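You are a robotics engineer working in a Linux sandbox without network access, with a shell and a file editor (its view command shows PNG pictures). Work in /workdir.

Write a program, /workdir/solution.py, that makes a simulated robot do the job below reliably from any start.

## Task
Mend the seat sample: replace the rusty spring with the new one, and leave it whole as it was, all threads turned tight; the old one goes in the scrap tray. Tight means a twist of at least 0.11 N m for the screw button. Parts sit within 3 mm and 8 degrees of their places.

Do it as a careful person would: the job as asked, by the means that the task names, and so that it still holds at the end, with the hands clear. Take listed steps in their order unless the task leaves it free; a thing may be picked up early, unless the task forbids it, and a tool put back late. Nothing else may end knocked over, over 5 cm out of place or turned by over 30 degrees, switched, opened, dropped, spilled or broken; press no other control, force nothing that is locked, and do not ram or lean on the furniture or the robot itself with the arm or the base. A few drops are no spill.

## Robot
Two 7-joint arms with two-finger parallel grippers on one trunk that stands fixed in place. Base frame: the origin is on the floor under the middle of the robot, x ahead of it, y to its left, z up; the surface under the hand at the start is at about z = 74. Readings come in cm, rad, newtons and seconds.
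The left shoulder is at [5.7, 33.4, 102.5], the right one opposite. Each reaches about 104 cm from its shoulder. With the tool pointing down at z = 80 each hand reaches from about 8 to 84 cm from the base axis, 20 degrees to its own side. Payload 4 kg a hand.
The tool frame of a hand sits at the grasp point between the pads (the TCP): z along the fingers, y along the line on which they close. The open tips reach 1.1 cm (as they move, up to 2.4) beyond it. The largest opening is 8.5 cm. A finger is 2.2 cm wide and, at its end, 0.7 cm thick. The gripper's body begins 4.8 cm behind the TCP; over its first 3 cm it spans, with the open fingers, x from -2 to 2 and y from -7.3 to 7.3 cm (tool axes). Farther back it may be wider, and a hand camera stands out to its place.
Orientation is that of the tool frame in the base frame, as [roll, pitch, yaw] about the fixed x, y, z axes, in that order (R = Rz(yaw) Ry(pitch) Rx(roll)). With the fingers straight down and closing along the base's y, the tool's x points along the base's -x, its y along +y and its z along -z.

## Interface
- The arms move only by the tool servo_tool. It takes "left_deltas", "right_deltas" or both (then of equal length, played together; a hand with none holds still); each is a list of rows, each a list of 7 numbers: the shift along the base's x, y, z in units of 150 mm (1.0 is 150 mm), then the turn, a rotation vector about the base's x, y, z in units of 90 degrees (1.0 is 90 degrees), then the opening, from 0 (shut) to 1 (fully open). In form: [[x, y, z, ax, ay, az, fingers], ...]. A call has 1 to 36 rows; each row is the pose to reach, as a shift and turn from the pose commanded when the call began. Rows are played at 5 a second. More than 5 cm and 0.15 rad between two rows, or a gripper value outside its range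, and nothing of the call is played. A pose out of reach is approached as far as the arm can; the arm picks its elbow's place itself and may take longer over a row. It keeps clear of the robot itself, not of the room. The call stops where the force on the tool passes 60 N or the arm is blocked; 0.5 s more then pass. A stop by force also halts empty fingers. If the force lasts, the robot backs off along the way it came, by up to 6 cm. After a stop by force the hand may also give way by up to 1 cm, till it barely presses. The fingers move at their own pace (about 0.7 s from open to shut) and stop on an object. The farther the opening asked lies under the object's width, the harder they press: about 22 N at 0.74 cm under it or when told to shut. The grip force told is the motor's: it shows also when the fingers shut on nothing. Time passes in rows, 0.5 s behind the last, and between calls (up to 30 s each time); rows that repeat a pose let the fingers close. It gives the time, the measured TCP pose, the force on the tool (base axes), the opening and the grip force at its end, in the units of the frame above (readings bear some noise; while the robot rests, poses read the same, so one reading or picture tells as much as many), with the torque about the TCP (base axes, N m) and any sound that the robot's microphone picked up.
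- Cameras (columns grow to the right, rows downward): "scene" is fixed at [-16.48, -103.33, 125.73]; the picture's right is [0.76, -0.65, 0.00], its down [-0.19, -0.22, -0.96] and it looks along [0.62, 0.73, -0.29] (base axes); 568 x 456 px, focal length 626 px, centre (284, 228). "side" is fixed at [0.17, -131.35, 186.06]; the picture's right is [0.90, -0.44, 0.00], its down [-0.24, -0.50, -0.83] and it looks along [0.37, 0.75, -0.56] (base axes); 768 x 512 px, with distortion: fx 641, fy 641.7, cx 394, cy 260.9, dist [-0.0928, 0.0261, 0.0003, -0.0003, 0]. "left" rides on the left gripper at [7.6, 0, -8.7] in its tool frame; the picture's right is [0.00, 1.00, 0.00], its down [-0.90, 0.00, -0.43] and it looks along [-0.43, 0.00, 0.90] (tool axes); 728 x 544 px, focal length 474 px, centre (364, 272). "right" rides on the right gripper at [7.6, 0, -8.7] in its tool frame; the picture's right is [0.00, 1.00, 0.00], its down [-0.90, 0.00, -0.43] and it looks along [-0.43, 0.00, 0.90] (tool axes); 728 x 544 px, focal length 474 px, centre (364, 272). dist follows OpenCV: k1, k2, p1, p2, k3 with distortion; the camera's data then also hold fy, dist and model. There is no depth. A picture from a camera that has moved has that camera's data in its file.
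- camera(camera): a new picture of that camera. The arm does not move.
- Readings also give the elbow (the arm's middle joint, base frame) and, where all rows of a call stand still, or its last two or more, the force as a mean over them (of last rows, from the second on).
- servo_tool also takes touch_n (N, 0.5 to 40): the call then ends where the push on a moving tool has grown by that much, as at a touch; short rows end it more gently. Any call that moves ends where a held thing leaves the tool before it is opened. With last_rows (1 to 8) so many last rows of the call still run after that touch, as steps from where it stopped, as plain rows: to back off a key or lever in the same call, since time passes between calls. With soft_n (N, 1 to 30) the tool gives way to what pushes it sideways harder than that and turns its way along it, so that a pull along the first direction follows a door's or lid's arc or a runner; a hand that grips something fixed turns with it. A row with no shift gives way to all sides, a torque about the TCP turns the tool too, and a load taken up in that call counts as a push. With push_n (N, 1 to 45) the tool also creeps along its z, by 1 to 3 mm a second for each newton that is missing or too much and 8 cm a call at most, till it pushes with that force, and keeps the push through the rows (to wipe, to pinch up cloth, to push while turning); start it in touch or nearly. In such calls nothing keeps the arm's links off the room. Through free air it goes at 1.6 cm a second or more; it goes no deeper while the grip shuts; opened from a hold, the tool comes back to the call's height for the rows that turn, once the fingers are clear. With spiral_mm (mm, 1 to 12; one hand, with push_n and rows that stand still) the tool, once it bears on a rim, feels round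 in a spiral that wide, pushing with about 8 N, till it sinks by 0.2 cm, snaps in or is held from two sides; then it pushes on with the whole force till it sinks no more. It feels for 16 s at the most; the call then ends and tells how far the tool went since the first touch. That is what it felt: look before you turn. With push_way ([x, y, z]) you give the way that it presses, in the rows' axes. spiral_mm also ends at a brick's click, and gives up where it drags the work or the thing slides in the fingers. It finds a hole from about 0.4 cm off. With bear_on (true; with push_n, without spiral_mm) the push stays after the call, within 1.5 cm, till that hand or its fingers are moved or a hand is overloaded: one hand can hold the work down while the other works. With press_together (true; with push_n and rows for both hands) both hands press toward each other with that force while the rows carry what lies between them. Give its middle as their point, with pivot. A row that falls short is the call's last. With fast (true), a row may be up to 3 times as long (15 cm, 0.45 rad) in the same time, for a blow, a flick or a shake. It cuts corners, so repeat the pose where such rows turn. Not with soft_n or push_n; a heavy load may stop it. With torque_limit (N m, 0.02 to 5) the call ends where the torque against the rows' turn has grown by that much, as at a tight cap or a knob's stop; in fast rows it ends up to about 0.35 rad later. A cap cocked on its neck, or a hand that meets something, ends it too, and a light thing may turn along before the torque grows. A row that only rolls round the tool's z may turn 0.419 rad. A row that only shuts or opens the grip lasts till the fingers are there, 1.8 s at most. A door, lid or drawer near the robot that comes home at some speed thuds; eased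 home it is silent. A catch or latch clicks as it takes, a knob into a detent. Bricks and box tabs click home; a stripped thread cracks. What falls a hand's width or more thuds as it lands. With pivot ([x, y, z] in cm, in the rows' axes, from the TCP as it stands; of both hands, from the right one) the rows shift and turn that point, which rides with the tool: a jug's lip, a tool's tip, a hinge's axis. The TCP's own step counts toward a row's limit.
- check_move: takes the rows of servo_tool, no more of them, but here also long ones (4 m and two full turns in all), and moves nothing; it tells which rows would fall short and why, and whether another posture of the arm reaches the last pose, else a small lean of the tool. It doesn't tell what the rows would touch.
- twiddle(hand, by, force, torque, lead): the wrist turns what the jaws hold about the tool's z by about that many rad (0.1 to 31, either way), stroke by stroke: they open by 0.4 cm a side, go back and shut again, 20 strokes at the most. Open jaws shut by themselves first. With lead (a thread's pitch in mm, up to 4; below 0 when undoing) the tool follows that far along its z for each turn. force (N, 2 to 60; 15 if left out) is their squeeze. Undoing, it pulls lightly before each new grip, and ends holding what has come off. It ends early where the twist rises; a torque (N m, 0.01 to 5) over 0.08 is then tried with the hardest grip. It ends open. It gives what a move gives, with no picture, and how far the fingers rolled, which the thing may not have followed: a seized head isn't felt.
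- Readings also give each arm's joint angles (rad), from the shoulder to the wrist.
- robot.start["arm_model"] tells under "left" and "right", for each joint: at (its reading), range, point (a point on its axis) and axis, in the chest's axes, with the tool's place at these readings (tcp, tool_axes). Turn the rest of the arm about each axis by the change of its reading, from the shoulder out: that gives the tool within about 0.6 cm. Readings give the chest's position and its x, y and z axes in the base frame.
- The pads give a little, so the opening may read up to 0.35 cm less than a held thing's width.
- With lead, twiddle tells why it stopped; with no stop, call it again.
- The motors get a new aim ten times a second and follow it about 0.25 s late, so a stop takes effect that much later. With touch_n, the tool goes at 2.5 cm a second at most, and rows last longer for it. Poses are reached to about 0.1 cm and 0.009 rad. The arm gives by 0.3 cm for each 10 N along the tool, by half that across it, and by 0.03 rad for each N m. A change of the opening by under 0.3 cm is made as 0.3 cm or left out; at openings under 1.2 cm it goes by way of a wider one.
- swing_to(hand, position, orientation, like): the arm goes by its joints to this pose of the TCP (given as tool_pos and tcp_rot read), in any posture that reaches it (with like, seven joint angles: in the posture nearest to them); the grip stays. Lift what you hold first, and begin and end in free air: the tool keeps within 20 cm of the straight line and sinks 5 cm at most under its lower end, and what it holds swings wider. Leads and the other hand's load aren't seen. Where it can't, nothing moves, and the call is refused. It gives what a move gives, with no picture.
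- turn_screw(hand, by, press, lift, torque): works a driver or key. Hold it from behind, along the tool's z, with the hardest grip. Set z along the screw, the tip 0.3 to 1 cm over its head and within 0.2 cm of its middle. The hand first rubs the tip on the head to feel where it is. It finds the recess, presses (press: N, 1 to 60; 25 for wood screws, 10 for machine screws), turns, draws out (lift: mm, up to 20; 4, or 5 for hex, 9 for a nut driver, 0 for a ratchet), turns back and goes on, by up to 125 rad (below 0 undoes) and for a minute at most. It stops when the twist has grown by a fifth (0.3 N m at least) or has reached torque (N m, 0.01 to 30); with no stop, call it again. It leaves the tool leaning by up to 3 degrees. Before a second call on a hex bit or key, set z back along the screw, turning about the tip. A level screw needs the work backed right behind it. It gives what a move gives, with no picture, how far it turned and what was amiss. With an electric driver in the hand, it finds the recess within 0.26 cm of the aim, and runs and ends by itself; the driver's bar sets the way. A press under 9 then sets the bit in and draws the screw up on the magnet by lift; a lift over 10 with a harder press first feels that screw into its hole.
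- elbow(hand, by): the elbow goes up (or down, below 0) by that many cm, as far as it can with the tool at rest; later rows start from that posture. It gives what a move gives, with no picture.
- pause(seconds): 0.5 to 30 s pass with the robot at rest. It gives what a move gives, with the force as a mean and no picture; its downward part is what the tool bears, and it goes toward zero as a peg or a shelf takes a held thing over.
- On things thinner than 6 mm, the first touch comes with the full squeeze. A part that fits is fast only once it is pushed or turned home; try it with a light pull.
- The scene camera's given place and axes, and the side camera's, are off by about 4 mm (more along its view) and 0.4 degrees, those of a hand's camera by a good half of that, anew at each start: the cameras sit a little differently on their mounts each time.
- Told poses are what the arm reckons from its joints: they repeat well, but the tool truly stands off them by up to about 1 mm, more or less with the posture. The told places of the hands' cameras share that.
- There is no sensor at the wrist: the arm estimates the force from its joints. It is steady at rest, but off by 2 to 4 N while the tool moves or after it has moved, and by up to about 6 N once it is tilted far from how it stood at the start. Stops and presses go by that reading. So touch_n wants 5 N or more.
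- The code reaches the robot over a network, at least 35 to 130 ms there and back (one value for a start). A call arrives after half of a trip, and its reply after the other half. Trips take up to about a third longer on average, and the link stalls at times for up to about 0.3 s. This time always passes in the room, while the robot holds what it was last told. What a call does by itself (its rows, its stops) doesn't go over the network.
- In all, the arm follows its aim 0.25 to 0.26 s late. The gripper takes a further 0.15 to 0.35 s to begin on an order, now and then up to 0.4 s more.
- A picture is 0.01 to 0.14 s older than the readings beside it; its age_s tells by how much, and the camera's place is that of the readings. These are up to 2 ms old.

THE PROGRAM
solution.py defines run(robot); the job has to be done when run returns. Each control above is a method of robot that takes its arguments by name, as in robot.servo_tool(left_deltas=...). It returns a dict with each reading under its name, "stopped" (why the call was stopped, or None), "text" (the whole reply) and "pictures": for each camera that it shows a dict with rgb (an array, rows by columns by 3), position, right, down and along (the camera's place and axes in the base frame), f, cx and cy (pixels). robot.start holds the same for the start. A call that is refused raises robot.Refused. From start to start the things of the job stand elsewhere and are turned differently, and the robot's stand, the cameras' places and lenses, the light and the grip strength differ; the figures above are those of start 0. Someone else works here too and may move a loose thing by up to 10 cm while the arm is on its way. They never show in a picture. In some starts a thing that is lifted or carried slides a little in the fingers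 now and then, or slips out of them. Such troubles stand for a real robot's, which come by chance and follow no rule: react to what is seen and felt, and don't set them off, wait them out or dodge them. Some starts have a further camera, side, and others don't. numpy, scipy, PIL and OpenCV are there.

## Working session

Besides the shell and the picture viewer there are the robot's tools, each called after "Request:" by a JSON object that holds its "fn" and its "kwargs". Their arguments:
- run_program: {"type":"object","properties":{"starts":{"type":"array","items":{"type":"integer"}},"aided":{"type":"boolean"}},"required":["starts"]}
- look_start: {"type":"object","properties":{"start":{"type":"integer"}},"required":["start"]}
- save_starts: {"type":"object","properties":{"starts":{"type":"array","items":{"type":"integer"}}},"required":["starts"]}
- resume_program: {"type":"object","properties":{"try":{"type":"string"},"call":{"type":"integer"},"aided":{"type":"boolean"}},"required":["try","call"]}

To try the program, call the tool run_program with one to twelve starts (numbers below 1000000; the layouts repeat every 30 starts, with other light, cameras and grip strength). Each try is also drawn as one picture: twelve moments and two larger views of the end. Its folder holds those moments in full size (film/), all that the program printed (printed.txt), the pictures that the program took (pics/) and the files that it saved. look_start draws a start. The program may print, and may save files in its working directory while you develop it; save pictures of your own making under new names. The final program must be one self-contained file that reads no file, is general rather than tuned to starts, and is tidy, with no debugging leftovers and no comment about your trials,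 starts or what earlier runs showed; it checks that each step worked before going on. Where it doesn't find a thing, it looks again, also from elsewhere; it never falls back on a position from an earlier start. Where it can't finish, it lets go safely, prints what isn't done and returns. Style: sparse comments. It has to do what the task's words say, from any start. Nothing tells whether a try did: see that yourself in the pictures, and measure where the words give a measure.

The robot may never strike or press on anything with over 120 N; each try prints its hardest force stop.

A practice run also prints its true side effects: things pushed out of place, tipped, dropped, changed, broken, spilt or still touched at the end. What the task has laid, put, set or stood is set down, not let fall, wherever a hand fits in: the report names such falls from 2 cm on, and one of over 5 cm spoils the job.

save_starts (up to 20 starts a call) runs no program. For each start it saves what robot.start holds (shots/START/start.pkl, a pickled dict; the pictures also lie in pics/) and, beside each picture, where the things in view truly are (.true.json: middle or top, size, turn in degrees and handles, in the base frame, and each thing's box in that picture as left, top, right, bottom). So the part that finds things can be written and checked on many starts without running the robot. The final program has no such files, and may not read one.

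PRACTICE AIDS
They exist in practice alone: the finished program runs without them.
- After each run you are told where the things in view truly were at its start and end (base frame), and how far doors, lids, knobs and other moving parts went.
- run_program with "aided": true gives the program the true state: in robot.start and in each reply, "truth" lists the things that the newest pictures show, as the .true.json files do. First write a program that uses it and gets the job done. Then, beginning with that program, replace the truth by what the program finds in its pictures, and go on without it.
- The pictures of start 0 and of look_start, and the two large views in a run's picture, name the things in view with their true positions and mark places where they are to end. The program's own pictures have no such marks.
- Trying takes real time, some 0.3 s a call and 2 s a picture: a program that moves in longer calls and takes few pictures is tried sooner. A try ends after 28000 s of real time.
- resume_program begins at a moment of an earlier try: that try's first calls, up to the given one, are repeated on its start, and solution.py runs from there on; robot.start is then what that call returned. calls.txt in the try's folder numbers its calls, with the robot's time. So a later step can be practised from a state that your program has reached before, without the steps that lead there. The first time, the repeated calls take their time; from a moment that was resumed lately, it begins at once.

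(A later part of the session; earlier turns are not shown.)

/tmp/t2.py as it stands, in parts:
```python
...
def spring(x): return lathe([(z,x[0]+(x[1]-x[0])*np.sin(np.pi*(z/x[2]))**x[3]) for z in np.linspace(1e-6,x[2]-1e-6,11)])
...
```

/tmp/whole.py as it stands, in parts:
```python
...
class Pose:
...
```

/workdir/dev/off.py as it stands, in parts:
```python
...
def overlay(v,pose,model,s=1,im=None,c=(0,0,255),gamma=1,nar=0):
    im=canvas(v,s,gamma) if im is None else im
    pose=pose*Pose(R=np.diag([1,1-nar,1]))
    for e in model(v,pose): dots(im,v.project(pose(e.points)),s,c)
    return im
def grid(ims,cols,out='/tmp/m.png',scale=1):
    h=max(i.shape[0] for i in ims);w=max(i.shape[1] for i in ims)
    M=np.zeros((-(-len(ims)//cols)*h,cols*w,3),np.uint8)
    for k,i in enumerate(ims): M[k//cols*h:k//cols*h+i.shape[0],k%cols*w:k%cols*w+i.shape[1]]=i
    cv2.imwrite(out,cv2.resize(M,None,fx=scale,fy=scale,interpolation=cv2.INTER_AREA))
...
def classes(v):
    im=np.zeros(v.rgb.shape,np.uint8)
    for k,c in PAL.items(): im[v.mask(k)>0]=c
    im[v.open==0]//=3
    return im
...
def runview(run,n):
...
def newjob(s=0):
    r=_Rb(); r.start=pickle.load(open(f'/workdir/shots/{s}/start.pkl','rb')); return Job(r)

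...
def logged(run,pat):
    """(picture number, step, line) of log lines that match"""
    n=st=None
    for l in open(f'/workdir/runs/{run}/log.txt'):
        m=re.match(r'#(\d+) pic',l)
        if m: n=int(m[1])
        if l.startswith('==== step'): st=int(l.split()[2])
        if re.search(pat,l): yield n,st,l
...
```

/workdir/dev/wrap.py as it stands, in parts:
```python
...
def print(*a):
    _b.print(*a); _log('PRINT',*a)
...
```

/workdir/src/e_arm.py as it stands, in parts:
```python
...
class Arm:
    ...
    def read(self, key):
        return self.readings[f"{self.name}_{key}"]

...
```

```bash
cd /workdir; cat dev/lg.sh dev/sl.sh dev/raw.sh; for s in 0 3 6 9 13 17; do echo == $s; grep -h "TIGHT\|FEEL" runs/020_start$s/log.txt | sed 's/pts.*//' | cut -c1-130; done
```

```text
#!/bin/bash
# lg.sh RUN [from-step] [to-step] : events only
awk -v a="${2:-0}" -v b="${3:-99}" '/^==== step/{s=$3} s>=a&&s<=b' /workdir/runs/$1/log.txt | grep -v 'approached as far as the arm can: row 1$' | grep -E "${P:-^====|PRINT|STOP|fit_|find_|free_spot|inspect|feel|REFUSED|END|Error|  T }" | cut -c1-${W:-175}
#!/bin/bash
# sl.sh RUN from to : compact slide view
awk -v a="${2:-0}" -v b="${3:-99}" '/^==== step/{s=$3} s>=a&&s<=b' /workdir/runs/$1/log.txt | python3 -c "
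import sys,re
o=''
for l in sys.stdin:
    m=re.match(r'\s+ease (\w+) to (\S+) size (\S+) lag \[(.*?)\] slip (\S+) pitch (\S+) gf (\S+)',l)
    if m: a,b=map(float,m[4].split()); o+=f\" {float(m[2]):.1f}{'' if m[3]=='0.0' else '~'}({a:.1f},{b:.1f} s{float(m[5]):.1f} p{float(m[6]):.0f})\".replace('0.','.')
    elif l.startswith('===='): o+='\n'+l[5:].strip()+':'
    elif l.startswith('PRINT'): o+=' !'+l.split(': ')[-1].strip()[-30:]+'\n   '
    elif 'CHANGED' in l and len(sys.argv)>1: o+=' H'+l.strip()[2:-8]
print(o)" $4
#!/bin/bash
# raw.sh RUN firstcall lastcall
awk -v a="$2" -v b="$3" '/^#[0-9]+/{n=substr($1,2)+0} n>=a&&n<=b' /workdir/runs/$1/log.txt | grep -v "approached as far" | sed -E 's/\[[0-9]+\|[0-9]+\]//; s/q7=[^ ]* el=[^ ]* //; s/ Tz=[^ ]*//; s/ +/ /g; s/\[ /[/g; s/a=\[-?0\. -?0\. -?0\. ?\] //; s/ foam pad| pad//g; s/.touch_n.: /t/; s/; the commanded.*//' | grep -vE "${V:-^#[0-9]+ pic}" | cut -c1-${W:-170}
== 0
TIGHT 4.7
FEEL sample [60.5   8.51 73.98] 1.5709 near y -0.002 far y -0.029 x 0.03810174593130178 
FEEL sample [60.51  8.53 73.98] 1.5733 near y -0.020 far y 0.025 x None 
FEEL sample [60.5   8.53 73.98] 1.5701 near y 0.010 far y -0.033 x None 
FEEL sample [60.5   8.49 73.98] 1.5712 near y -0.009 far y -0.005 x 0.04606929596972087 
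FEEL sample [60.5   8.52 73.98] 1.5721 near y -0.011 far y 0.009 x None 
FEEL sample [60.51  8.54 73.98] 1.5728 near y -0.020 far y 0.016 x None 
FEEL sample [60.48  8.53 73.98] 1.5716 near y -0.003 far y -0.040 x None 
FEEL sample [60.5   8.52 73.98] 1.5734 near y -0.012 far y 0.034 x None 
== 3
TIGHT 4.5
FEEL sample [60.45  8.5  73.97] 1.5709 near y -0.015 far y -0.034 x 0.0036822068041626466 
FEEL sample [60.46  8.49 73.97] 1.5705 near y -0.010 far y -0.026 x None 
FEEL sample [60.47  8.5  73.97] 1.571 near y 0.033 far y 0.002 x None 
FEEL sample [60.46  8.47 73.97] 1.5718 near y 0.015 far y -0.008 x 0.050987986579496436 
FEEL sample [60.45  8.5  73.97] 1.5706 near y -0.002 far y 0.005 x None 
FEEL sample [60.45  8.5  73.97] 1.5717 near y 0.004 far y 0.005 x None 
FEEL sample [60.47  8.49 73.97] 1.5714 near y 0.026 far y 0.016 x None 
FEEL sample [60.46  8.49 73.97] 1.5729 near y -0.031 far y 0.045 x None 
== 6
TIGHT 4.7
FEEL sample [65.52 18.48 73.96] 1.5716 near y 0.002 far y 0.017 x 0.08403364612336262 
FEEL sample [65.47 18.49 73.96] 1.572 near y -0.053 far y -0.010 x None 
FEEL sample [65.49 18.49 73.96] 1.5697 near y 0.009 far y -0.005 x None 
FEEL sample [65.52 18.48 73.96] 1.5704 near y 0.037 far y 0.032 x 0.06265864639336627 
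FEEL sample [65.49 18.49 73.96] 1.57 near y 0.028 far y -0.028 x None 
FEEL sample [65.53 18.46 73.96] 1.5715 near y 0.012 far y 0.055 x None 
FEEL sample [65.48 18.47 73.96] 1.5701 near y -0.004 far y -0.058 x None 
FEEL sample [65.47 18.48 73.96] 1.5726 near y -0.051 far y -0.024 x None 
== 9
TIGHT 4.7
FEEL sample [60.48  8.47 73.94] 1.5725 near y -0.029 far y 0.013 x 0.043824202904618303 
FEEL sample [60.49  8.5  73.94] 1.5718 near y -0.004 far y 0.007 x None 
FEEL sample [60.5   8.5  73.94] 1.572 near y 0.020 far y 0.007 x None 
FEEL sample [60.5   8.49 73.94] 1.5716 near y 0.021 far y 0.014 x 0.028623150981507806 
FEEL sample [60.47  8.51 73.94] 1.5718 near y 0.001 far y 0.003 x None 
FEEL sample [60.47  8.48 73.94] 1.5726 near y -0.002 far y 0.001 x None 
FEEL sample [60.47  8.48 73.94] 1.5724 near y -0.019 far y -0.014 x None 
FEEL sample [60.45  8.47 73.94] 1.5715 near y 0.000 far y -0.015 x None 
== 13
TIGHT 4.5
FEEL sample [55.46  8.47 73.96] 1.571 near y -0.032 far y -0.053 x 0.03204390891197306 
FEEL sample [55.49  8.49 73.96] 1.5725 near y 0.037 far y 0.020 x None 
FEEL sample [55.48  8.48 73.96] 1.5722 near y 0.007 far y 0.016 x None 
FEEL sample [55.48  8.49 73.96] 1.5715 near y 0.004 far y 0.012 x 0.028011177343568505 
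FEEL sample [55.48  8.49 73.96] 1.5708 near y 0.002 far y -0.010 x None 
FEEL sample [55.48  8.5  73.96] 1.571 near y 0.041 far y -0.021 x None 
FEEL sample [55.51  8.5  73.96] 1.5737 near y 0.001 far y 0.054 x None 
FEEL sample [55.48  8.51 73.96] 1.5735 near y -0.026 far y 0.023 x None 
FEEL sample [55.49  8.51 73.96] 1.573 near y 0.020 far y 0.041 x None 
== 17
TIGHT 4.9
FEEL sample [60.53  8.53 73.92] 1.5737 near y 0.001 far y 0.039 x 0.03876062579366568 
FEEL sample [60.5   8.57 73.92] 1.5719 near y 0.006 far y -0.003 x None 
FEEL sample [60.54  8.56 73.92] 1.5736 near y 0.033 far y 0.064 x None 
FEEL sample [60.53  8.57 73.92] 1.5754 near y -0.017 far y 0.045 x -0.00776231237531988 
FEEL sample [60.53  8.59 73.92] 1.5716 near y 0.034 far y 0.034 x None 
FEEL sample [60.52  8.58 73.92] 1.5734 near y -0.011 far y 0.020 x None 
FEEL sample [60.52  8.57 73.92] 1.5725 near y 0.022 far y 0.011 x None 
FEEL sample [60.51  8.57 73.92] 1.576 near y -0.054 far y 0.046 x None 
FEEL sample [60.54  8.59 73.92] 1.5731 near y 0.052 far y 0.015 x None 
FEEL sample [60.52  8.57 73.92] 1.5746 near y -0.004 far y 0.042 x None 
FEEL sample [60.48  8.63 73.92] 1.5728 near y -0.005 far y -0.034 x None 
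```

```bash
cd /workdir; for s in 0 3 6 9 13 17; do echo == $s $(grep -h "TIGHT" runs/020_start$s/log.txt); bash dev/sl.sh 020_start$s 3 12 | grep -v "^step [78] " | sed -E 's/step [0-9]+ (take off|put back) the //; s/ (foam )?pad at call//; s/ s-?\.0//g; s/ p-?0\)/)/g; s/-\.0/.0/g; s/ [0-9]+\.[0-9]\(\.0,\.0\)/ ./g; s/ [0-9]+\.[0-9]\(-?\.[01],-?\.[01]\)/ ./g'; done
```

```text
== 0 TIGHT 4.7

cover 182: 17.6(-.1,-.2) . . .
soft 220: 16.0(-.2,-.2 s.2) 16.8(-.1,.0 s.2) 17.6(.1,-.1 s.2) 18.3(.0,.0 s.2) 19.1(.0,-.1 s.2) 19.9(.0,.0 s.2)
firm 283: 14.2(-.2,-.3 s.2) 14.2~(.0,-.1 s.2) 15.0(.0,.0 s.2) 15.8(.0,.0 s.2) 16.6(.1,.0 s.2) 17.5(-.1,-.1 s.2) 18.3(.0,.0 s.2) 19.1(.0,.1 s.2) 19.9(.1,.1 s.2)
felt 345: 13.1(-.2,-.2 s.1) 13.9(-.3,.1 s.2 p-1) 13.9~(-.1,.0 s.2 p-1) 14.8(.0,.0 s.2) 15.6(-.1,.1 s.2 p-1) 16.5(.0,.0 s.2 p-1) 17.3(.1,.0 s.2) 18.2(.1,-.3 s.3) 18.2~(.0,-.1 s.3) 19.0(.0,.1 s.3) 19.9(.0,.0 s.2)
   
felt 522: 18.9(-.2,.1 s.1 p-1) 18.4(.1,-.2 s.2) 17.8~(.0,-.1 s.3) 17.2(.1,.2 s.2 p-1) 16.5(-.1,.1 s.2 p-1) 15.7(-.1,.0 s.2 p-1) 14.9(.2,-.1 s.1) 14.1(-.1,.1 s.1 p-1) 13.3(.0,.0 s.1) 12.5(.2,-.1 s.1)
firm 588: 18.9(.1,-.2 s.1 p1) 18.4(.0,.1 s.1 p1) 17.8~(.2,-.3 s.1 p2) 17.2(.1,-.2 s.1 p2) 16.4(.0,.0 s.1 p2) 15.5(.0,-.1 s.1 p2) 14.6(.1,.0 s.1 p2) 13.7(.1,-.1 s.1 p2)
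soft 650: 18.9(.0,-.2 s.1) 18.4(.1,.0 s.1) 17.8~(.0,.0 s.1) 17.2(.1,.0 s.1) 16.4(-.1,-.1 s.1) 15.5(.1,.1 s.1)
cover 708: . . 17.8~(.0,.1) .
== 3 TIGHT 4.5

cover 181: 17.6(.0,-.1 s.1) 18.4(.0,.0 s.1) 19.1(.1,.0 s.1) 19.9(.0,.0 s.1)
soft 219: 16.0(.1,-.7 s.2 p2) 16.0~(.5,-.5 s.2 p4) 16.0~(.1,-.2 s.2 p4) 16.8(.1,-.1 s.2 p5) 17.6(.1,.0 s.2 p5) 18.3(.0,-.1 s.2 p5) 19.1(.0,-.1 s.2 p5) 19.9(.0,-.1 s.2 p5)
firm 290: 14.2(-.2,-.1 s.1) 15.0(.0,.1 s.1) 15.8(.0,-.1 s.1) 16.6(.0,-.2 s.2) 17.5(.2,-.1 s.1 p1) 18.3(.0,-.2 s.2 p1) 19.1(.0,.1 s.2 p1) 19.9(.0,.0 s.2 p1)
felt 351: 13.1(-.4,-.5 s.3) 13.1~(.0,-.1 s.3) 13.9(-.1,.0 s.3) 14.8(-.1,.0 s.3) 15.6(-.1,.0 s.3) 16.5(-.2,.3 s.3 p-1) 17.3(.0,.1 s.3 p-1) 18.2(.0,.1 s.3 p-1) 19.0(.1,-.1 s.3 p-1) 19.9(.2,-.3 s.4) 19.9~(-.1,.2 s.3 p-1)
   
felt 548: 18.9(.0,.0 s.3) 18.4(.0,-.1 s.3) 17.8~(-.1,.1 s.3 p-1) 17.2(.0,.1 s.2 p-1) 16.5(-.1,-.1 s.3 p-1) 15.7(.1,-.2 s.3) 14.9(.1,.1 s.2) 14.1(.0,.0 s.2) 13.3(.2,-.1 s.1) 12.5(-.1,.1 s.1)
firm 616: 18.9(.0,.0 s.1) 18.4(.1,.0 s.1) 17.8~(-.2,.2 s.2 p-1) 17.2(-.1,.1 s.1 p-1) 16.4(.0,.0 s.1 p-1) 15.5(.0,-.1 s.1 p-1) 14.6(.0,-.1 s.1 p-1) 13.7(.0,.0 s.1 p-1)
soft 680: 18.9(.1,-.1 s.2) 18.4(.1,.0 s.2) 17.8~(.0,.0 s.2) 17.2(.0,.0 s.2) 16.4(.0,.1 s.2) 15.5(-.1,.1 s.2)
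cover 740: . . 17.8~(.0,.0) .
== 6 TIGHT 4.7

cover 174: . . . .
soft 212: 16.0(-.2,-.2 s.2) 16.8(.1,.0 s.2) 17.6(.0,.0 s.2) 18.3(.0,.1 s.2) 19.1(.0,-.1 s.2) 19.9(.0,.0 s.2)
firm 275: 14.2(-.2,-.1 s.1) 15.0(-.1,.0 s.1) 15.8(-.1,.1 s.1) 16.6(-.1,.1 s.1) 17.5(.0,.1 s.1) 18.3(.0,.1 s.1) 19.1(-.1,.1 s.1) 19.9(.0,-.1 s.1)
felt 335: 13.1(-.4,-.2 s.2) 13.1~(-.1,-.1 s.2) 13.9(.0,.0 s.2) 14.8(-.1,.0 s.2) 15.6(-.1,.0 s.2) 16.5(.0,.0 s.2) 17.3(.0,.1 s.2 p-1) 18.2(.1,.0 s.2) 19.0(.1,-.1 s.2) 19.9(.0,.0 s.2)
felt 517: 18.9(-.3,.2 s.1 p-2) 18.4(.0,.0 s.1 p-2) 17.8~(-.1,.0 s.1 p-2) 17.2(-.1,.1 s.1 p-2) 16.5(.1,.0 s.1 p-2) 15.7(.1,.1 s.1 p-2) 14.9(.1,.1 s.1 p-2) 14.1(.0,.0 s.1 p-2) 13.3(.2,.0 s.1 p-2) 12.5(-.2,.1 s.1 p-3)
firm 583: 18.9(-.2,.2 s.2 p-1) 18.4(.0,.1 s.2 p-1) 17.8~(.1,.0 s.2 p-1) 17.2(.1,.0 s.1 p-1) 16.4(.0,-.1 s.1 p-1) 15.5(.0,-.1 s.1 p-1) 14.6(.0,.0 s.1 p-1) 13.7(-.1,.0 s.1 p-1)
soft 645: 18.9(.2,-.6 s.3 p2) 18.4(.1,-.1 s.3 p2) 17.8~(-.3,.2 s.3) 17.2(-.7,.7 s.3 p-3) 17.2~(-.7,.7 s.4 p-6) 17.2~(-.8,.7 s.4 p-9) 17.2~(-.6,.7 s.4 p-12) !ft foam pad sticks on the rods
    18.6~(.3,-.6 s.5 p-10) 19.9~(.5,-.6 s.5 p-7) 18.9(-.4,.0 s.2 p-1) 18.4(-.1,.0 s.2 p-1) 17.8~(-.1,.0 s.2 p-1) 17.2(-.1,.1 s.2 p-1) 16.4(-.4,.3 s.3 p-3) 16.4~(-.2,.1 s.3 p-4) 15.5(-.3,.2 s.3 p-5)
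cover 753: 18.9(.0,-.1 s-.1) 18.4(.1,.0 s-.1) 17.8~(.0,.0 s-.1) 17.2(.0,-.1 s-.1)
== 9 TIGHT 4.7

cover 183: . . . .
soft 221: 16.0(-.2,-.2 s.2) 16.8(.1,.1 s.2) 17.6(.0,.0 s.2) 18.3(.0,.0 s.2) 19.1(.0,.0 s.2) 19.9(.0,.0 s.2)
firm 284: 14.2(-.3,-.3 s.2) 14.2~(.0,.0 s.2) 15.0(.0,.0 s.2) 15.8(-.1,.0 s.2) 16.6(.0,.1 s.2) 17.5(.0,.0 s.2) 18.3(-.1,-.1 s.2) 19.1(.0,.1 s.2) 19.9(.0,.0 s.2)
felt 346: 13.1(-.3,-.3 s.2) 13.1~(-.1,-.1 s.2) 13.9(-.2,.1 s.2) 14.8(-.1,.2 s.3 p-1) 15.6(-.1,.1 s.3 p-1) 16.5(-.1,-.1 s.3) 17.3(-.1,.1 s.2 p-1) 18.2(.0,-.1 s.2 p-1) 19.0(.1,.0 s.2 p-1) 19.9(.1,-.1 s.3 p-1)
felt 512: 18.9(.0,-.1 s.2) 18.4(.0,.0 s.2 p-1) 17.8~(.0,.1 s.2 p-1) 17.2(-.1,.1 s.2 p-1) 16.5(.0,-.1 s.2) 15.7(.0,.0 s.2 p-1) 14.9(-.1,-.1 s.2 p-1) 14.1(.1,.0 s.2) 13.3(.1,.0 s.2) 12.5(.1,.0 s.1)
firm 578: 18.9(.0,.0 s.1) 18.4(.0,.0 s.1) 17.8~(.0,.0 s.1) 17.2(-.1,.1 s.1) 16.4(.0,.1 s.1) 15.5(.0,.0 s.1) 14.6(-.1,.1 s.1 p-1) 13.7(.0,.1 s.1 p-1)
soft 640: 18.9(.1,.1 s.1) 18.4(.1,.0 s.1) 17.8~(.2,.2 s.1) 17.2(-.1,-.1 s.1) 16.4(.0,.1 s.1) 15.5(.0,-.1 s.1)
cover 698: . . 17.8~(.0,.0) .
== 13 TIGHT 4.5

cover 180: . . . .
soft 217: 16.0(-.3,-.2 s.2) 16.8(-.1,.0 s.1) 17.6(.0,.0 s.1) 18.3(.0,.0 s.1) 19.1(.0,.0 s.1) 19.9(-.1,.0 s.1)
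firm 280: 14.2(-.2,-.1 s.1) 15.0(-.1,.0 s.1) 15.8(-.1,.1 s.1) 16.6(-.1,.1 s.1 p-1) 17.5(-.4,.2 s.2 p-2) 17.5~(-.3,.2 s.2 p-3) 17.5~(-.3,.2 s.3 p-4) 17.5~(-.4,.4 s.3 p-6) !rm foam pad sticks on the rods
    14.2(-.1,-.1 s.1) 15.0(.4,-.5 s.1 p2) 15.0~(.2,-.2 s.1 p3) 15.8(.5,-.5 s.1 p5) 15.8~(.2,-.3 s.1 p6) 15.8~(.1,-.1 s.1 p6) 16.6(.1,-.1 s.1 p6) 17.5(.0,.0 s.1 p6) 18.3(.1,.0 s.1 p6) 19.1(.1,.0 s.1 p6) 19.9(.0,.1 s.1 p6)
felt 398: 13.1(-.3,-.3 s.2) 13.1~(.1,.0 s.2) 13.9(-.1,-.1 s.3) 14.8(-.1,.1 s.3) 15.6(.0,.0 s.3) 16.5(.0,-.2 s.3) 17.3(.1,.0 s.3) 18.2(.0,-.1 s.3) 19.0(.1,.0 s.3) 19.9(.0,.0 s.3)
felt 563: 18.9(.0,.0 s.3 p-1) 18.4(-.1,.1 s.3 p-1) 17.8~(-.1,.1 s.3 p-1) 17.2(-.1,-.1 s.3) 16.5(.1,.1 s.3 p-1) 15.7(.0,.1 s.3 p-1) 14.9(-.1,-.1 s.3 p-1) 14.1(.1,-.1 s.3) 13.3(.0,.0 s.2) 12.5(.0,.0 s.2)
firm 629: 18.9(-.1,.0 s.2) 18.4(.0,.0 s.2) 17.8~(.0,-.1 s.2) 17.2(.0,.0 s.2) 16.4(.0,.0 s.2) 15.5(.0,.0 s.2) 14.6(.0,-.1 s.2) 13.7(.1,.0 s.2)
soft 691: 18.9(.0,.0 s.1) 18.4(.0,.1 s.1 p-1) 17.8~(.0,.0 s.1) 17.2(.0,.0 s.1) 16.4(-.1,-.1 s.1 p-1) 15.5(.0,-.1 s.1)
cover 749: . . 17.8~(.0,.1) .
== 17 TIGHT 4.9

cover 180: . . . .
soft 217: 16.0(-.2,-.1 s.1) 16.8(.0,.0 s.1) 17.6(.0,.0 s.1) 18.3(.0,.0 s.1) 19.1(-.1,.0 s.1) 19.9(.1,-.1 s.1)
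firm 282: 14.2(-.1,-.6 s.2 p1) 14.2~(.1,-.3 s.2 p2) 14.2~(.1,-.1 s.2 p2) 15.0(.1,.0 s.2 p2) 15.8(-.1,.0 s.2 p2) 16.6(.0,.0 s.2 p2) 17.5(.0,.1 s.2 p2) 18.3(-.1,.0 s.2 p2) 19.1(.0,.0 s.2 p2) 19.9(.0,.0 s.2 p2)
felt 346: 13.1(-.3,-.3 s.1) 13.9(.8,-.9 s.2 p4) 13.9~(.8,-.9 s.2 p8) 13.9~(.7,-.7 s.3 p11) 13.9~(.4,-.6 s.3 p13) !he felt pad sticks on the rods
    13.1(-.2,-.5 s.2 p1) 13.1~(.4,-.4 s.2 p3) 13.1~(.5,-.4 s.3 p5) 13.1~(.5,-.5 s.3 p7) !he felt pad sticks on the rods
    13.1(-.2,-.4 s.2) 13.1~(-.1,-.1 s.2) 13.9(.7,-.8 s.3 p4) 13.9~(.7,-.8 s.3 p7) 13.9~(.3,-.5 s.3 p8) 13.9~(.3,-.3 s.3 p10) !he felt pad sticks on the rods
    13.1(-.3,-.2 s.1) 13.1~(-.2,.0 s.2) 13.9(-.2,.0 s.2 p-1) 14.8(.5,-.4 s.2 p2) 14.8~(.3,-.4 s.2 p3) 14.8~(.3,-.5 s.2 p5) 14.8~(.1,-.2 s.3 p6) 15.6(.0,.1 s.2 p5) 16.5(.1,.0 s.2 p6) 17.3(.0,-.1 s.2 p6) 18.2(.2,-.2 s.3 p6) 19.0(-.1,.2 s.3 p6) 19.9(.0,.0 s.3 p6)
   
felt 699: 18.9(-.1,.1 s.1 p-1) 18.4(.0,-.1 s.1 p-1) 17.8~(.1,.0 s.1 p-1) 17.2(-.1,.0 s.1) 16.5(-.1,.0 s.1 p-1) 15.7(-.1,.0 s.1 p-1) 14.9(-.1,-.1 s.2) 14.1(.0,.0 s.1) 13.3(.0,.1 s.1) 12.5(.1,.0 s.1)
firm 765: 18.9(.2,-.3 s.2 p1) 18.4(.1,.0 s.2 p1) 17.8~(-.1,.1 s.2) 17.2(-.1,.0 s.2 p1) 16.4(-.2,.2 s.2) 15.5(.0,-.1 s.2) 14.6(.1,.0 s.2) 13.7(.0,.1 s.2)
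soft 827: 18.9(.3,-.3 s.1 p1) 18.9~(.1,-.1 s.1 p1) 18.4(-.1,.0 s.1 p1) 17.8~(-.2,.2 s.1) 17.2(-.1,-.1 s.1) 16.4(.0,.0 s.1) 15.5(.0,.0 s.1)
cover 887: 18.9(.0,-.1 s.1) 18.4(.2,.3 s.1) 17.8~(.4,.5 s.1) 17.8~(.4,.5) 17.8~(.4,.5) 17.8~(.4,.5) !e cover pad sticks on the rods
    18.6~(-.5,-.4) 19.9~(-1.6,-1.6) 18.9(-.1,-.1 s-.1) 18.4(.0,-.1 s-.1) 17.8~(.1,.0 s-.1) 17.2(.0,-.1 s-.1)
```

```bash
cd /workdir; W=190 P='^====|PRINT|STOP|  T |  H |fit_resting|fit_held (new|rusty)|free_spot' bash dev/lg.sh 020_start17 7 8 | sed -E 's/ +/ /g'
```

```text
==== step 7 scrap the rusty spring at call 564
 fit_resting rusty spring [60.53 11.28 80.12] h=90.13 tilt=0.00 moved=[ 0.04 0.01 -0. ] m=0.84/0.74 s=1.00
 fit_resting rusty spring [60.09 8.85 73.92] h=-0.00 tilt=0.00 moved=[-0.41 0.35 -0. ] m=0.44/0.41 s=1.00
 fit_resting rusty spring [ 52.01 -10.51 73.92] h=-0.00 tilt=0.00 moved=[ 0.01 -0.01 0. ] m=0.09/0.01 s=1.00
 fit_resting rusty spring [60.53 11.28 80.12] h=0.00 tilt=0.00 moved=[ 0.03 0.78 -0. ] m=0.83/0.73 s=1.00
 fit_resting rusty spring [60.52 11.33 80.12] h=90.13 tilt=0.00 moved=[-0.02 0.05 -0. ] m=0.62/0.54 s=0.94
 H rusty spring [-0.07 -0.05 0.77] tilt 0 
 T rusty spring (48.3, -22.3, 89.9) -90.0 0 86.9
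 fit_resting scrap tray [ 48.31 -18.44 73.92] h=-0.02 tilt=0.00 moved=[-0.15 -0.1 0. ] m=0.66/0.62 s=0.62
 fit_resting scrap tray [ 48.59 -18.83 73.92] h=3.36 tilt=0.00 moved=[0.09 0.67 0. ] m=0.65/0.62 s=0.62
 fit_resting scrap tray [ 48.31 -16.4 73.92] h=-0.04 tilt=0.00 moved=[ 0.31 -0.9 0. ] m=0.64/0.60 s=0.60
 fit_resting scrap tray [ 48.75 -23.24 73.92] h=179.79 tilt=0.00 moved=[ 0.25 0.26 -0. ] m=0.31/0.07 s=0.73
 T rusty spring (48.6, -18.9, 80.8) -91.0 0 77.8
 fit_held rusty spring hold=[-0.02 0. 3.93] rot=[-0. -0. -0.] world=[ 48.62 -18.86 77.67] h=89.67 tilt=0.12 m=0.88 s=0.62
 T rusty spring (48.6, -18.8, 77.4) -90.0 0 74.4
 fit_resting rusty spring [ 48.62 -18.82 74.32] h=89.79 tilt=0.00 moved=[0.03 0. 0. ] m=0.89/0.86 s=1.00
==== step 8 fit the new spring at call 613
 fit_resting new spring [49.95 29.21 73.92] h=-0.00 tilt=0.00 moved=[ 0.04 -0. -0. ] m=0.99/0.98 s=1.00
 fit_resting new spring [49.97 29.25 73.92] h=0.00 tilt=0.00 moved=[ 0.02 0.04 -0. ] m=0.92/0.90 s=0.90
 T spring (60.5, 11.2, 89.9) 103.0 0 86.9
 fit_held new spring hold=[-0.01 -0.01 3.85] rot=[-0. 0. 0.] world=[60.48 11.29 86.82] h=90.18 tilt=0.15 m=0.95 s=0.56
 T spring (60.5, 11.2, 83.2) 103.0 0 80.2
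 fit_held new spring hold=[-0.09 -0.01 3.89] rot=[-0. -0. 0.] world=[60.48 11.23 80.01] h=90.18 tilt=0.12 m=0.57 s=0.56
 fit_held new spring hold=[-0.16 0.02 3.76] rot=[-0.29 -4.2 0. ] world=[60.52 11.16 80.14] h=90.18 tilt=4.09 m=0.57 s=0.54
 fit_held new spring hold=[-0.24 -0. 3.99] rot=[-0. -0. 0.] world=[60.5 11.08 79.91] h=90.18 tilt=0.12 m=0.52 s=0.57
 fit_held new spring hold=[ 1.27 -0.01 3.67] rot=[-0. 0. 0.] world=[60.49 12.59 80.24] h=90.18 tilt=0.12 m=0.06 s=0.62
 fit_held new spring hold=[-1.74 0.02 3.99] rot=[-0.45 -6.37 -0. ] world=[60.52 9.57 79.91] h=90.16 tilt=6.27 m=0.32 s=0.49
 fit_held new spring hold=[-1.11 0. 3.59] rot=[ -0. -17.19 0. ] world=[60.5 10.21 80.31] h=90.19 tilt=17.07 m=0.57 s=0.53
 fit_held new spring hold=[ 0. -0.01 3.93] rot=[-0.24 2.91 0.04] world=[60.48 11.32 79.97] h=90.15 tilt=3.03 m=0.55 s=0.57
 fit_held new spring hold=[-0.12 -1.57 3.46] rot=[31.51 0. 0. ] world=[58.93 11.19 80.44] h=90.18 tilt=31.55 m=0.21 s=0.59
 fit_held new spring hold=[-1.34 -1.09 3.38] rot=[ 22.28 -22.28 0. ] world=[59.41 9.97 80.52] h=94.74 tilt=31.46 m=0.18 s=0.58
 fit_held new spring hold=[-1.63 0.01 3.41] rot=[ -0. -31.51 0. ] world=[60.51 9.69 80.49] h=90.20 tilt=31.40 m=0.15 s=0.62
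 fit_held new spring hold=[-1.38 1.08 3.37] rot=[-22.28 -22.28 0. ] world=[61.59 9.94 80.53] h=85.65 tilt=31.41 m=0.19 s=0.59
 fit_held new spring hold=[-0.12 1.56 3.46] rot=[-31.51 0. -0. ] world=[62.06 11.2 80.44] h=90.18 tilt=31.48 m=0.24 s=0.61
 fit_held new spring hold=[0.92 0.92 3.22] rot=[-21.07 18.48 0.52] world=[61.42 12.24 80.68] h=93.16 tilt=28.07 m=0.20 s=0.54
 fit_held new spring hold=[0.67 0.02 3.76] rot=[-0.41 21.53 0.11] world=[60.52 11.99 80.14] h=90.13 tilt=21.65 m=0.30 s=0.65
 fit_held new spring hold=[ 0.99 -0.95 3.08] rot=[22.28 22.28 -0. ] world=[59.55 12.31 80.82] h=85.61 tilt=31.62 m=0.20 s=0.53
 fit_held new spring hold=[-0.3 -0.01 3.58] rot=[ -0. -17.19 0. ] world=[60.49 11.01 80.32] h=90.19 tilt=17.07 m=0.04 s=0.59
 fit_held new spring hold=[0.03 0.06 3.85] rot=[-1.21 1.23 0.18] world=[60.55 11.35 80.05] h=90.01 tilt=1.78 m=0.55 s=0.55
 fit_held new spring hold=[ 0.38 -1.43 3.24] rot=[31.51 0. 0. ] world=[59.07 11.69 80.66] h=90.18 tilt=31.55 m=0.11 s=0.60
 fit_held new spring hold=[-0.49 -1.05 3.3 ] rot=[ 22.28 -22.28 0. ] world=[59.45 10.82 80.6 ] h=94.74 tilt=31.46 m=0.06 s=0.61
 fit_held new spring hold=[-0.78 -0.01 3.38] rot=[ -0. -31.51 0. ] world=[60.49 10.53 80.52] h=90.20 tilt=31.40 m=0.05 s=0.63
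 fit_held new spring hold=[-0.4 1.06 3.35] rot=[-22.28 -22.28 0. ] world=[61.56 10.92 80.55] h=85.65 tilt=31.41 m=0.08 s=0.62
 fit_held new spring hold=[0.53 1.42 3.25] rot=[-31.51 -0. 0. ] world=[61.91 11.85 80.65] h=90.18 tilt=31.48 m=0.10 s=0.61
 fit_held new spring hold=[1.86 1.03 3.29] rot=[-22.28 22.28 -0. ] world=[61.52 13.18 80.61] h=94.73 tilt=31.57 m=0.05 s=0.65
 fit_held new spring hold=[ 2.31 -0. 3.28] rot=[-0. 31.51 -0. ] world=[60.49 13.63 80.62] h=90.16 tilt=31.63 m=0.12 s=0.62
 fit_held new spring hold=[ 1.81 -1.05 3.35] rot=[22.28 22.28 -0. ] world=[59.44 13.12 80.56] h=85.61 tilt=31.62 m=0.03 s=0.65
 fit_held new spring hold=[-2.08 -0.01 3.56] rot=[ 0.04 -23.61 0.01] world=[60.5 9.24 80.34] h=90.20 tilt=23.50 m=0.44 s=0.51
 fit_held new spring hold=[ 0.51 -0.01 3.61] rot=[ 0.05 21.37 -0.01] world=[60.49 11.83 80.29] h=90.17 tilt=21.48 m=0.28 s=0.54
 fit_held new spring hold=[-1.08 -1.4 3.23] rot=[31.51 -0. -0. ] world=[59.1 10.23 80.67] h=90.18 tilt=31.55 m=0.20 s=0.44
 fit_held new spring hold=[-1.89 -1.05 3.44] rot=[ 21.41 -16.83 0.91] world=[59.45 9.42 80.46] h=92.50 tilt=27.20 m=0.27 s=0.47
 fit_held new spring hold=[-2.71 0. 3.25] rot=[ -0. -31.51 0. ] world=[60.51 8.6 80.64] h=90.20 tilt=31.40 m=0.68 s=0.50
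 fit_held new spring hold=[-2.37 1.04 3.21] rot=[-22.28 -22.28 0. ] world=[61.54 8.95 80.68] h=85.65 tilt=31.41 m=0.39 s=0.45
 fit_held new spring hold=[-1.3 1.48 3.35] rot=[-31.51 -0. 0. ] world=[61.99 10.02 80.55] h=90.18 tilt=31.48 m=0.24 s=0.43
 fit_held new spring hold=[0.39 1.08 3.42] rot=[-22.28 22.28 -0. ] world=[61.57 11.71 80.48] h=94.73 tilt=31.57 m=0.21 s=0.53
 fit_held new spring hold=[ 0.74 -0.01 3.3 ] rot=[-0. 31.51 0. ] world=[60.48 12.06 80.6 ] h=90.16 tilt=31.63 m=0.29 s=0.50
 fit_held new spring hold=[ 0.28 -1.1 3.47] rot=[22.28 22.28 -0. ] world=[59.4 11.59 80.43] h=85.61 tilt=31.62 m=0.19 s=0.53
#635[934|1409] l n=8 d=[ 0.05 0.29 -1.12] a=[0. 0. 0.] o=4.2 {'touch_n': 6} -> [60.48 11.48 85.35] h=1.57 q7=-2.15 el=9 F=[0.7, -0.6, -0.9] Tz=0.15 w=4.87 gf=23.9 STOP
 T seat slat (60.4, 8.6, 80.1) -90.0 0 79.2
 T spring (60.9, 17.4, 84.1) -93.0 2 81.0
 T spring (60.5, 11.8, 84.7) 104.0 28 80.7
 T spring (60.4, 5.8, 83.2) -90.0 0 80.2
 T spring (60.5, 0.5, 83.2) -90.0 0 80.2
 T edge foam block (60.5, 21.6, 83.8) -82.0 0 80.8
 T edge foam block (60.5, -4.2, 83.2) -90.0 0 80.2
 fit_held new spring hold=[-2.72 -0.05 2.94] rot=[ 0.7 -36.31 0.2 ] world=[60.45 10.68 81.42] h=89.81 tilt=5.10 m=0.74 s=0.52
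#639[941|1422] l n=6 d=[-0.02 0.04 -0.75] a=[-0. 0. 0.] o=4.2 {'touch_n': 6} -> [60.67 11.54 84.71] h=1.58 q7=-2.17 el=8 F=[1.0, -0.7, -0.5] Tz=-0.15 w=4.87 gf=23.9 STOP
 T seat slat (60.4, 8.4, 80.1) -90.0 0 79.2
 T spring (61.4, 17.4, 84.2) -90.0 8 80.8
 T spring (60.7, 11.9, 84.1) 105.0 33 80.0
 T spring (60.4, 5.7, 83.2) -90.0 0 80.2
 T spring (60.5, 0.3, 83.2) -90.0 0 80.2
 T edge foam block (60.5, 21.6, 83.9) -77.0 0 80.9
 T edge foam block (60.5, -4.4, 83.2) -90.0 0 80.2
 fit_held new spring hold=[-2.93 -0.03 2.73] rot=[ 0.48 -40.18 0.1 ] world=[60.71 10.81 80.77] h=89.53 tilt=3.74 m=0.71 s=0.52
 fit_held new spring hold=[-1.97 -0.03 3.55] rot=[ 0.7 -36.31 0.2 ] world=[60.72 12.07 80.69] h=89.57 tilt=0.50 m=0.41 s=0.64
 fit_held new spring hold=[-3.46 -0.21 2.42] rot=[ 3.89 -38.93 1.22] world=[60.53 10.2 80.7 ] h=89.63 tilt=3.72 m=0.53 s=0.40
 fit_held new spring hold=[-1.75 -0.05 3.74] rot=[ 0.7 -36.31 0.2 ] world=[60.71 12.36 80.66] h=89.57 tilt=0.50 m=0.24 s=0.63
 fit_held new spring hold=[-4.04 -0.03 1.85] rot=[ 0.46 -43.38 0.07] world=[60.7 9.39 80.82] h=89.50 tilt=6.91 m=0.34 s=0.40
 fit_held new spring hold=[-3.05 -0.05 1.66] rot=[ 0.73 -53.5 0.09] world=[60.67 10.08 81.56] h=89.43 tilt=17.00 m=0.70 s=0.50
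 fit_held new spring hold=[-2.68 -0.07 2.96] rot=[ 0.95 -35.97 0.24] world=[60.67 11.14 80.74] h=89.61 tilt=0.58 m=0.67 s=0.52
 fit_held new spring hold=[-2.64 -1.64 2.55] rot=[ 31.14 -35.35 10.18] world=[59.1 10.95 81.06] h=89.57 tilt=31.05 m=0.28 s=0.44
 fit_held new spring hold=[-3.43 -0.88 1.59] rot=[ 19.9 -59.32 5.41] world=[59.84 9.73 81.37] h=94.39 tilt=29.76 m=0.51 s=0.52
 fit_held new spring hold=[-3.67 -0.13 1.17] rot=[ 2.59 -73.84 1.19] world=[60.59 9.29 81.59] h=89.35 tilt=37.37 m=0.47 s=0.52
 fit_held new spring hold=[-3.37 0.98 1.71] rot=[-21.24 -58.13 -7.15] world=[61.7 9.84 81.35] h=84.84 tilt=31.71 m=0.49 s=0.56
 fit_held new spring hold=[-2.22 1.35 2.6 ] rot=[-28.58 -29.83 -11.05] world=[62.09 11.29 81.32] h=92.61 tilt=31.97 m=0.39 s=0.40
 fit_held new spring hold=[-1.54 0.95 3.07] rot=[-20.45 -13.61 -6.59] world=[61.7 12.12 81.35] h=94.32 tilt=31.98 m=0.35 s=0.40
 fit_held new spring hold=[-1.03 -0.03 3.51] rot=[ 0.61 -4.8 0.37] world=[60.72 12.8 81.28] h=89.86 tilt=31.71 m=0.31 s=0.40
 fit_held new spring hold=[-1.51 -1.08 3.13] rot=[ 21.72 -13.55 7.24] world=[59.67 12.2 81.28] h=85.20 tilt=31.32 m=0.31 s=0.42
 fit_held new spring hold=[-2.65 0.02 2.97] rot=[ -0.67 -50.1 -0.59] world=[60.77 11.17 80.75] h=89.51 tilt=13.74 m=0.26 s=0.64
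 fit_held new spring hold=[-0.21 -0.01 3.83] rot=[ 0.13 -4.08 0.3 ] world=[60.75 13.64 81.51] h=89.94 tilt=32.44 m=0.96 s=0.56
#643[949|1435] l n=8 d=[ 0.01 0.15 -1.04] a=[0. 0. 0.] o=4.2 {'touch_n': 6} -> [60.53 11.16 84.91] h=1.58 q7=-1.96 el=19 F=[-1.3, -0.9, -0.2] Tz=-0.04 w=4.84 gf=24.1 STOP
 T seat slat (60.5, 8.6, 80.1) -90.0 0 79.2
 T spring (73.7, 16.3, 77.0) -69.0 180 74.0
 T spring (60.5, 11.1, 84.2) 102.0 13 80.6
 T edge foam block (60.6, 21.5, 83.2) -74.0 0 80.2
 fit_held new spring hold=[0.39 0.05 3.76] rot=[-0.97 6.51 0.27] world=[60.6 11.8 81.19] h=90.12 tilt=10.32 m=0.96 s=0.55
PRINT Trying to fit the new spring: the new spring does not go onto its peg
 free_spot new spring [74. 24. 73.92] h=90.00 tilt=0.00 rel=[13.49 15.43 0. ]
 T spring (74.0, 23.8, 79.0) 102.0 2 75.9
 fit_held new spring hold=[0.38 0.05 3.76] rot=[-0.97 6.51 0.27] world=[73.96 23.94 75.92] h=90.08 tilt=0.21 m=0.97 s=0.55
 T spring (74.0, 24.0, 77.0) 102.0 0 74.0
 fit_resting new spring [74. 24. 73.92] h=90.00 tilt=0.00 moved=[ 0. -0. 0.] m=0.99/0.97 s=1.00
 fit_resting new spring [74.05 24.03 73.92] h=90.00 tilt=0.00 moved=[0.05 0.03 0. ] m=0.97/0.95 s=1.00
 fit_resting new spring [74.01 24.09 73.92] h=90.00 tilt=0.00 moved=[-0.04 0.06 -0. ] m=0.95/0.94 s=1.00
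 T spring (60.5, 11.1, 90.0) 102.0 0 87.1
 fit_held new spring hold=[-0.04 -0.01 3.84] rot=[-0. 0. 0.] world=[60.53 11.16 86.94] h=90.01 tilt=0.15 m=0.95 s=0.55
 T spring (60.5, 11.2, 83.2) 102.0 0 80.2
 T edge foam block (60.6, 21.4, 83.2) -74.0 0 80.2
 fit_held new spring hold=[-0.05 -0.01 3.85] rot=[-0. -0. 0.] world=[60.49 11.29 80.06] h=90.01 tilt=0.09 m=0.96 s=0.55
 fit_resting new spring [60.5 11.21 80.12] h=90.13 tilt=0.00 moved=[ 0. -0.07 -0. ] m=0.98/0.96 s=1.00
```

```bash
cd /workdir; cat dev/off.py | head -80; bash dev/raw.sh 020_start17 622 633 | grep -v fit_held; ls runs/020_start17/pics | awk -F_ '$1>=625 && $1<=670' | grep png | tr '\n' ' '
```

```text
import pickle,json,glob,sys,os
src=''.join(open(f).read() for f in sorted(glob.glob('/workdir/src/[a-y]_*.py')))
open('/tmp/whole.py','w').write(src)
exec(compile(src,'/tmp/whole.py','exec'))
np.set_printoptions(precision=3,suppress=True,linewidth=200)
_View=View
def View(p,tool,w,mount,wood):
    if np.linalg.norm(mount.p)<2: mount=mount*tool.inverse()*Pose(p['position'],np.transpose([p[k] for k in('right','down','along')]))
    return _View(p,tool,w,mount,wood)
def toolof(r,h): return Pose(r[h+'_tool_pos'],Rotation.from_euler('xyz',r[h+'_tcp_rot']).as_matrix())
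def startview(s,h,mount=Pose()):
    st=pickle.load(open(f'/workdir/shots/{s}/start.pkl','rb')); p=st['pictures'][h]
    return View(p,toolof(st,h),st[h+'_gripper_width'],mount,table_colour(p['rgb']))
def starttruth(s):
    T=[]
    for c in('left','right','scene','side'):
        f=f'/workdir/shots/{s}/pics/000_{c}.true.json'
        if os.path.exists(f):
            for t in json.load(open(f))['things']:
                if not any(u['name']==t['name'] and u['centre']==t['centre'] for u in T): T.append(t)
    return T
def oldview(path,s,mount=Pose(),h='left'):
    p=pickle.load(open('/workdir/runs/'+path+'.pkl','rb')); st=pickle.load(open(f'/workdir/shots/{s}/start.pkl','rb'))
    v=View(p,toolof(p['read'],h),p['read'][h+'_gripper_width'],mount,table_colour(st['pictures'][h]['rgb'])); v.truth=p['truth']; v.read=p['read']
    return v
def canvas(v,s=1,gamma=1): return cv2.resize((255*(v.rgb[...,::-1]/255)**gamma).astype(np.uint8),None,fx=s,fy=s,interpolation=cv2.INTER_CUBIC)
def dots(im,uv,s=1,c=(0,0,255),r=1):
    for u in uv:
        if abs(u).max()<3000: cv2.circle(im,tuple(np.round(((u+.5)*s-.5)*16).astype(int)),int(r*16),c,-1,cv2.LINE_AA,4)
def overlay(v,pose,model,s=1,im=None,c=(0,0,255),gamma=1,nar=0):
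    im=canvas(v,s,gamma) if im is None else im
    pose=pose*Pose(R=np.diag([1,1-nar,1]))
    for e in model(v,pose): dots(im,v.project(pose(e.points)),s,c)
    return im
def grid(ims,cols,out='/tmp/m.png',scale=1):
    h=max(i.shape[0] for i in ims);w=max(i.shape[1] for i in ims)
    M=np.zeros((-(-len(ims)//cols)*h,cols*w,3),np.uint8)
    for k,i in enumerate(ims): M[k//cols*h:k//cols*h+i.shape[0],k%cols*w:k%cols*w+i.shape[1]]=i
    cv2.imwrite(out,cv2.resize(M,None,fx=scale,fy=scale,interpolation=cv2.INTER_AREA))
def around(im,v,X,r,s):
    u=((v.project(np.array(X,float))+.5)*s).astype(int)+600; im=cv2.copyMakeBorder(im,600,600,600,600,0)
    u=np.clip(u,r,[im.shape[1]-r,im.shape[0]-r])
    return im[u[1]-r:u[1]+r,u[0]-r:u[0]+r]
PAL={'wood':(120,180,220),'yellow':(0,255,255),'pink':(200,120,255),'blue':(255,100,0),'green':(0,200,0),'grey':(200,200,200),'rust':(0,80,200),'red':(0,0,255)}
def classes(v):
    im=np.zeros(v.rgb.shape,np.uint8)
    for k,c in PAL.items(): im[v.mask(k)>0]=c
    im[v.open==0]//=3
    return im
_M={}
def mount_of(s,h='left'):
    if (s,h) not in _M: _M[s,h]=find_mount(startview(s,h))
    return _M[s,h]
def runview(run,n):
    d=pickle.load(open(f'/workdir/runs/{run}/v{n}.pkl','rb')); p=dict(d['cam'])
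    ns=sorted(int(os.path.basename(f)[1:-4]) for f in glob.glob(f'/workdir/runs/{run}/v*.pkl'))
    fs=[f for f in sorted(glob.glob(f'/workdir/runs/{run}/pics/*.png')) if not os.path.basename(f).startswith('000')]
    fs.sort(key=lambda f:int(os.path.basename(f).split('_')[0])); f=[fs[-len(ns):][ns.index(n)]]
    p['rgb']=cv2.imread(f[0])[...,::-1].copy()
    M=Pose(*d['mount']) if d['mount'] else Pose()
    if d['mount'] and np.linalg.norm(M.p)<2:
        for k in ns:
            e=pickle.load(open(f'/workdir/runs/{run}/v{k}.pkl','rb'))
            if e['hand']==d['hand']: M=M*Pose(*e['tool']).inverse()*Pose(e['cam']['position'],np.transpose([e['cam'][k] for k in('right','down','along')])); break
    v=View(p,Pose(*d['tool']),d['width'],M,d['wood'] if d['wood'] is not None else table_colour(p['rgb'])); v.truth=d['truth']; v.hold=d['hold']; v.width=d['width']
    return v
class _Rb: pass
def newjob(s=0):
    r=_Rb(); r.start=pickle.load(open(f'/workdir/shots/{s}/start.pkl','rb')); return Job(r)

import re
def logged(run,pat):
    """(picture number, step, line) of log lines that match"""
    n=st=None
    for l in open(f'/workdir/runs/{run}/log.txt'):
        m=re.match(r'#(\d+) pic',l)
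        if m: n=int(m[1])
        if l.startswith('==== step'): st=int(l.split()[2])
        if re.search(pat,l): yield n,st,l
def vec(l,k=0): return np.array(re.findall(r'\[(.*?)\]',l)[k].split(),float)
#622 l n=1 d=[0.02 0.03 0.01] o=6.8 -> [49.96 29.24 77.72] h=1.74 F=[-0.1, -0.4, -0.7] w=6.83 gf=0.1 
#623 l n=1 d=[0. 0. 0.] o=4.2 -> [49.97 29.22 77.74] h=1.74 F=[-0.1, -0.2, -0.7] w=4.87 gf=24.6 
#624 l n=5 d=[0. 0. 2.] o=4.2 {t12.0} -> [50. 29.24 79.76] h=1.74 F=[0.8, 1.2, -3.7] w=4.87 gf=23.8 
#625 l n=6 d=[0.02 -0. 19.68] o=4.2 -> [49.98 29.24 99.34] h=1.74 F=[2.5, -2.1, -2.2] w=4.87 gf=23.8 
#626 l n=6 d=[10.51 -17.97 0.02] a=[0. -0. -0.17] o=4.2 -> [60.46 11.27 99.34] h=1.58 F=[0.0, 1.2, -0.6] w=4.87 gf=24.4 
#627 l n=3 d=[0.01 0. -8.63] o=4.2 -> [60.48 11.3 90.67] h=1.57 F=[0.5, -2.0, -1.2] w=4.87 gf=24.0 
 T spring (60.5, 11.2, 89.9) 103.0 0 86.9
#629 l n=11 d=[0.01 0.01 -5.37] o=4.2 {t12.0} -> [60.55 11.28 85.31] h=1.57 F=[3.4, -2.0, -1.0] w=4.87 gf=24.3 
#630 l n=14 d=[-0.01 0. -0.78] o=4.2 {t12.0} -> [60.53 11.32 84.6 ] h=1.57 F=[2.5, -1.5, -1.1] w=4.87 gf=24.6 
#631 l n=5 d=[-0.01 -0.01 -0.71] o=4.2 {t6} -> [60.5 11.31 83.9 ] h=1.57 F=[0.7, -1.0, -1.2] w=4.87 gf=24.7 
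 T spring (60.5, 11.2, 83.2) 103.0 0 80.2
#633 l n=5 d=[-0.01 0.59 1.83] a=[0.55 0. -0. ] o=4.2 {t12.0} -> [60.45 11.18 85.56] h=1.57 F=[2.2, -6.2, -4.2] w=4.87 gf=24.1 
643_left.png 647_left.png 654_left.png 659_left.png 665_left.png 
```

```bash
cd /workdir; cat > /tmp/t.py <<'E'
exec(open('dev/off.py').read())
j=newjob(17); ims=[]
ns=[n for n,st,l in logged('020_start17','pic left') if st==8]; print(ns)
for n in (632,ns[-5]):
    v=runview('020_start17',n); 
    if not v.hold: continue
    P=v.tool*Pose(*v.hold[1:])
    ims+=[overlay(v,P,j.spring.model),classes(v)]
grid(ims,2,scale=.8)
E
python3 /tmp/t.py
```

```text
[618, 621, 628, 632, 636, 640, 644, 649, 655, 657, 660, 668, 672, 678, 681, 683]
```

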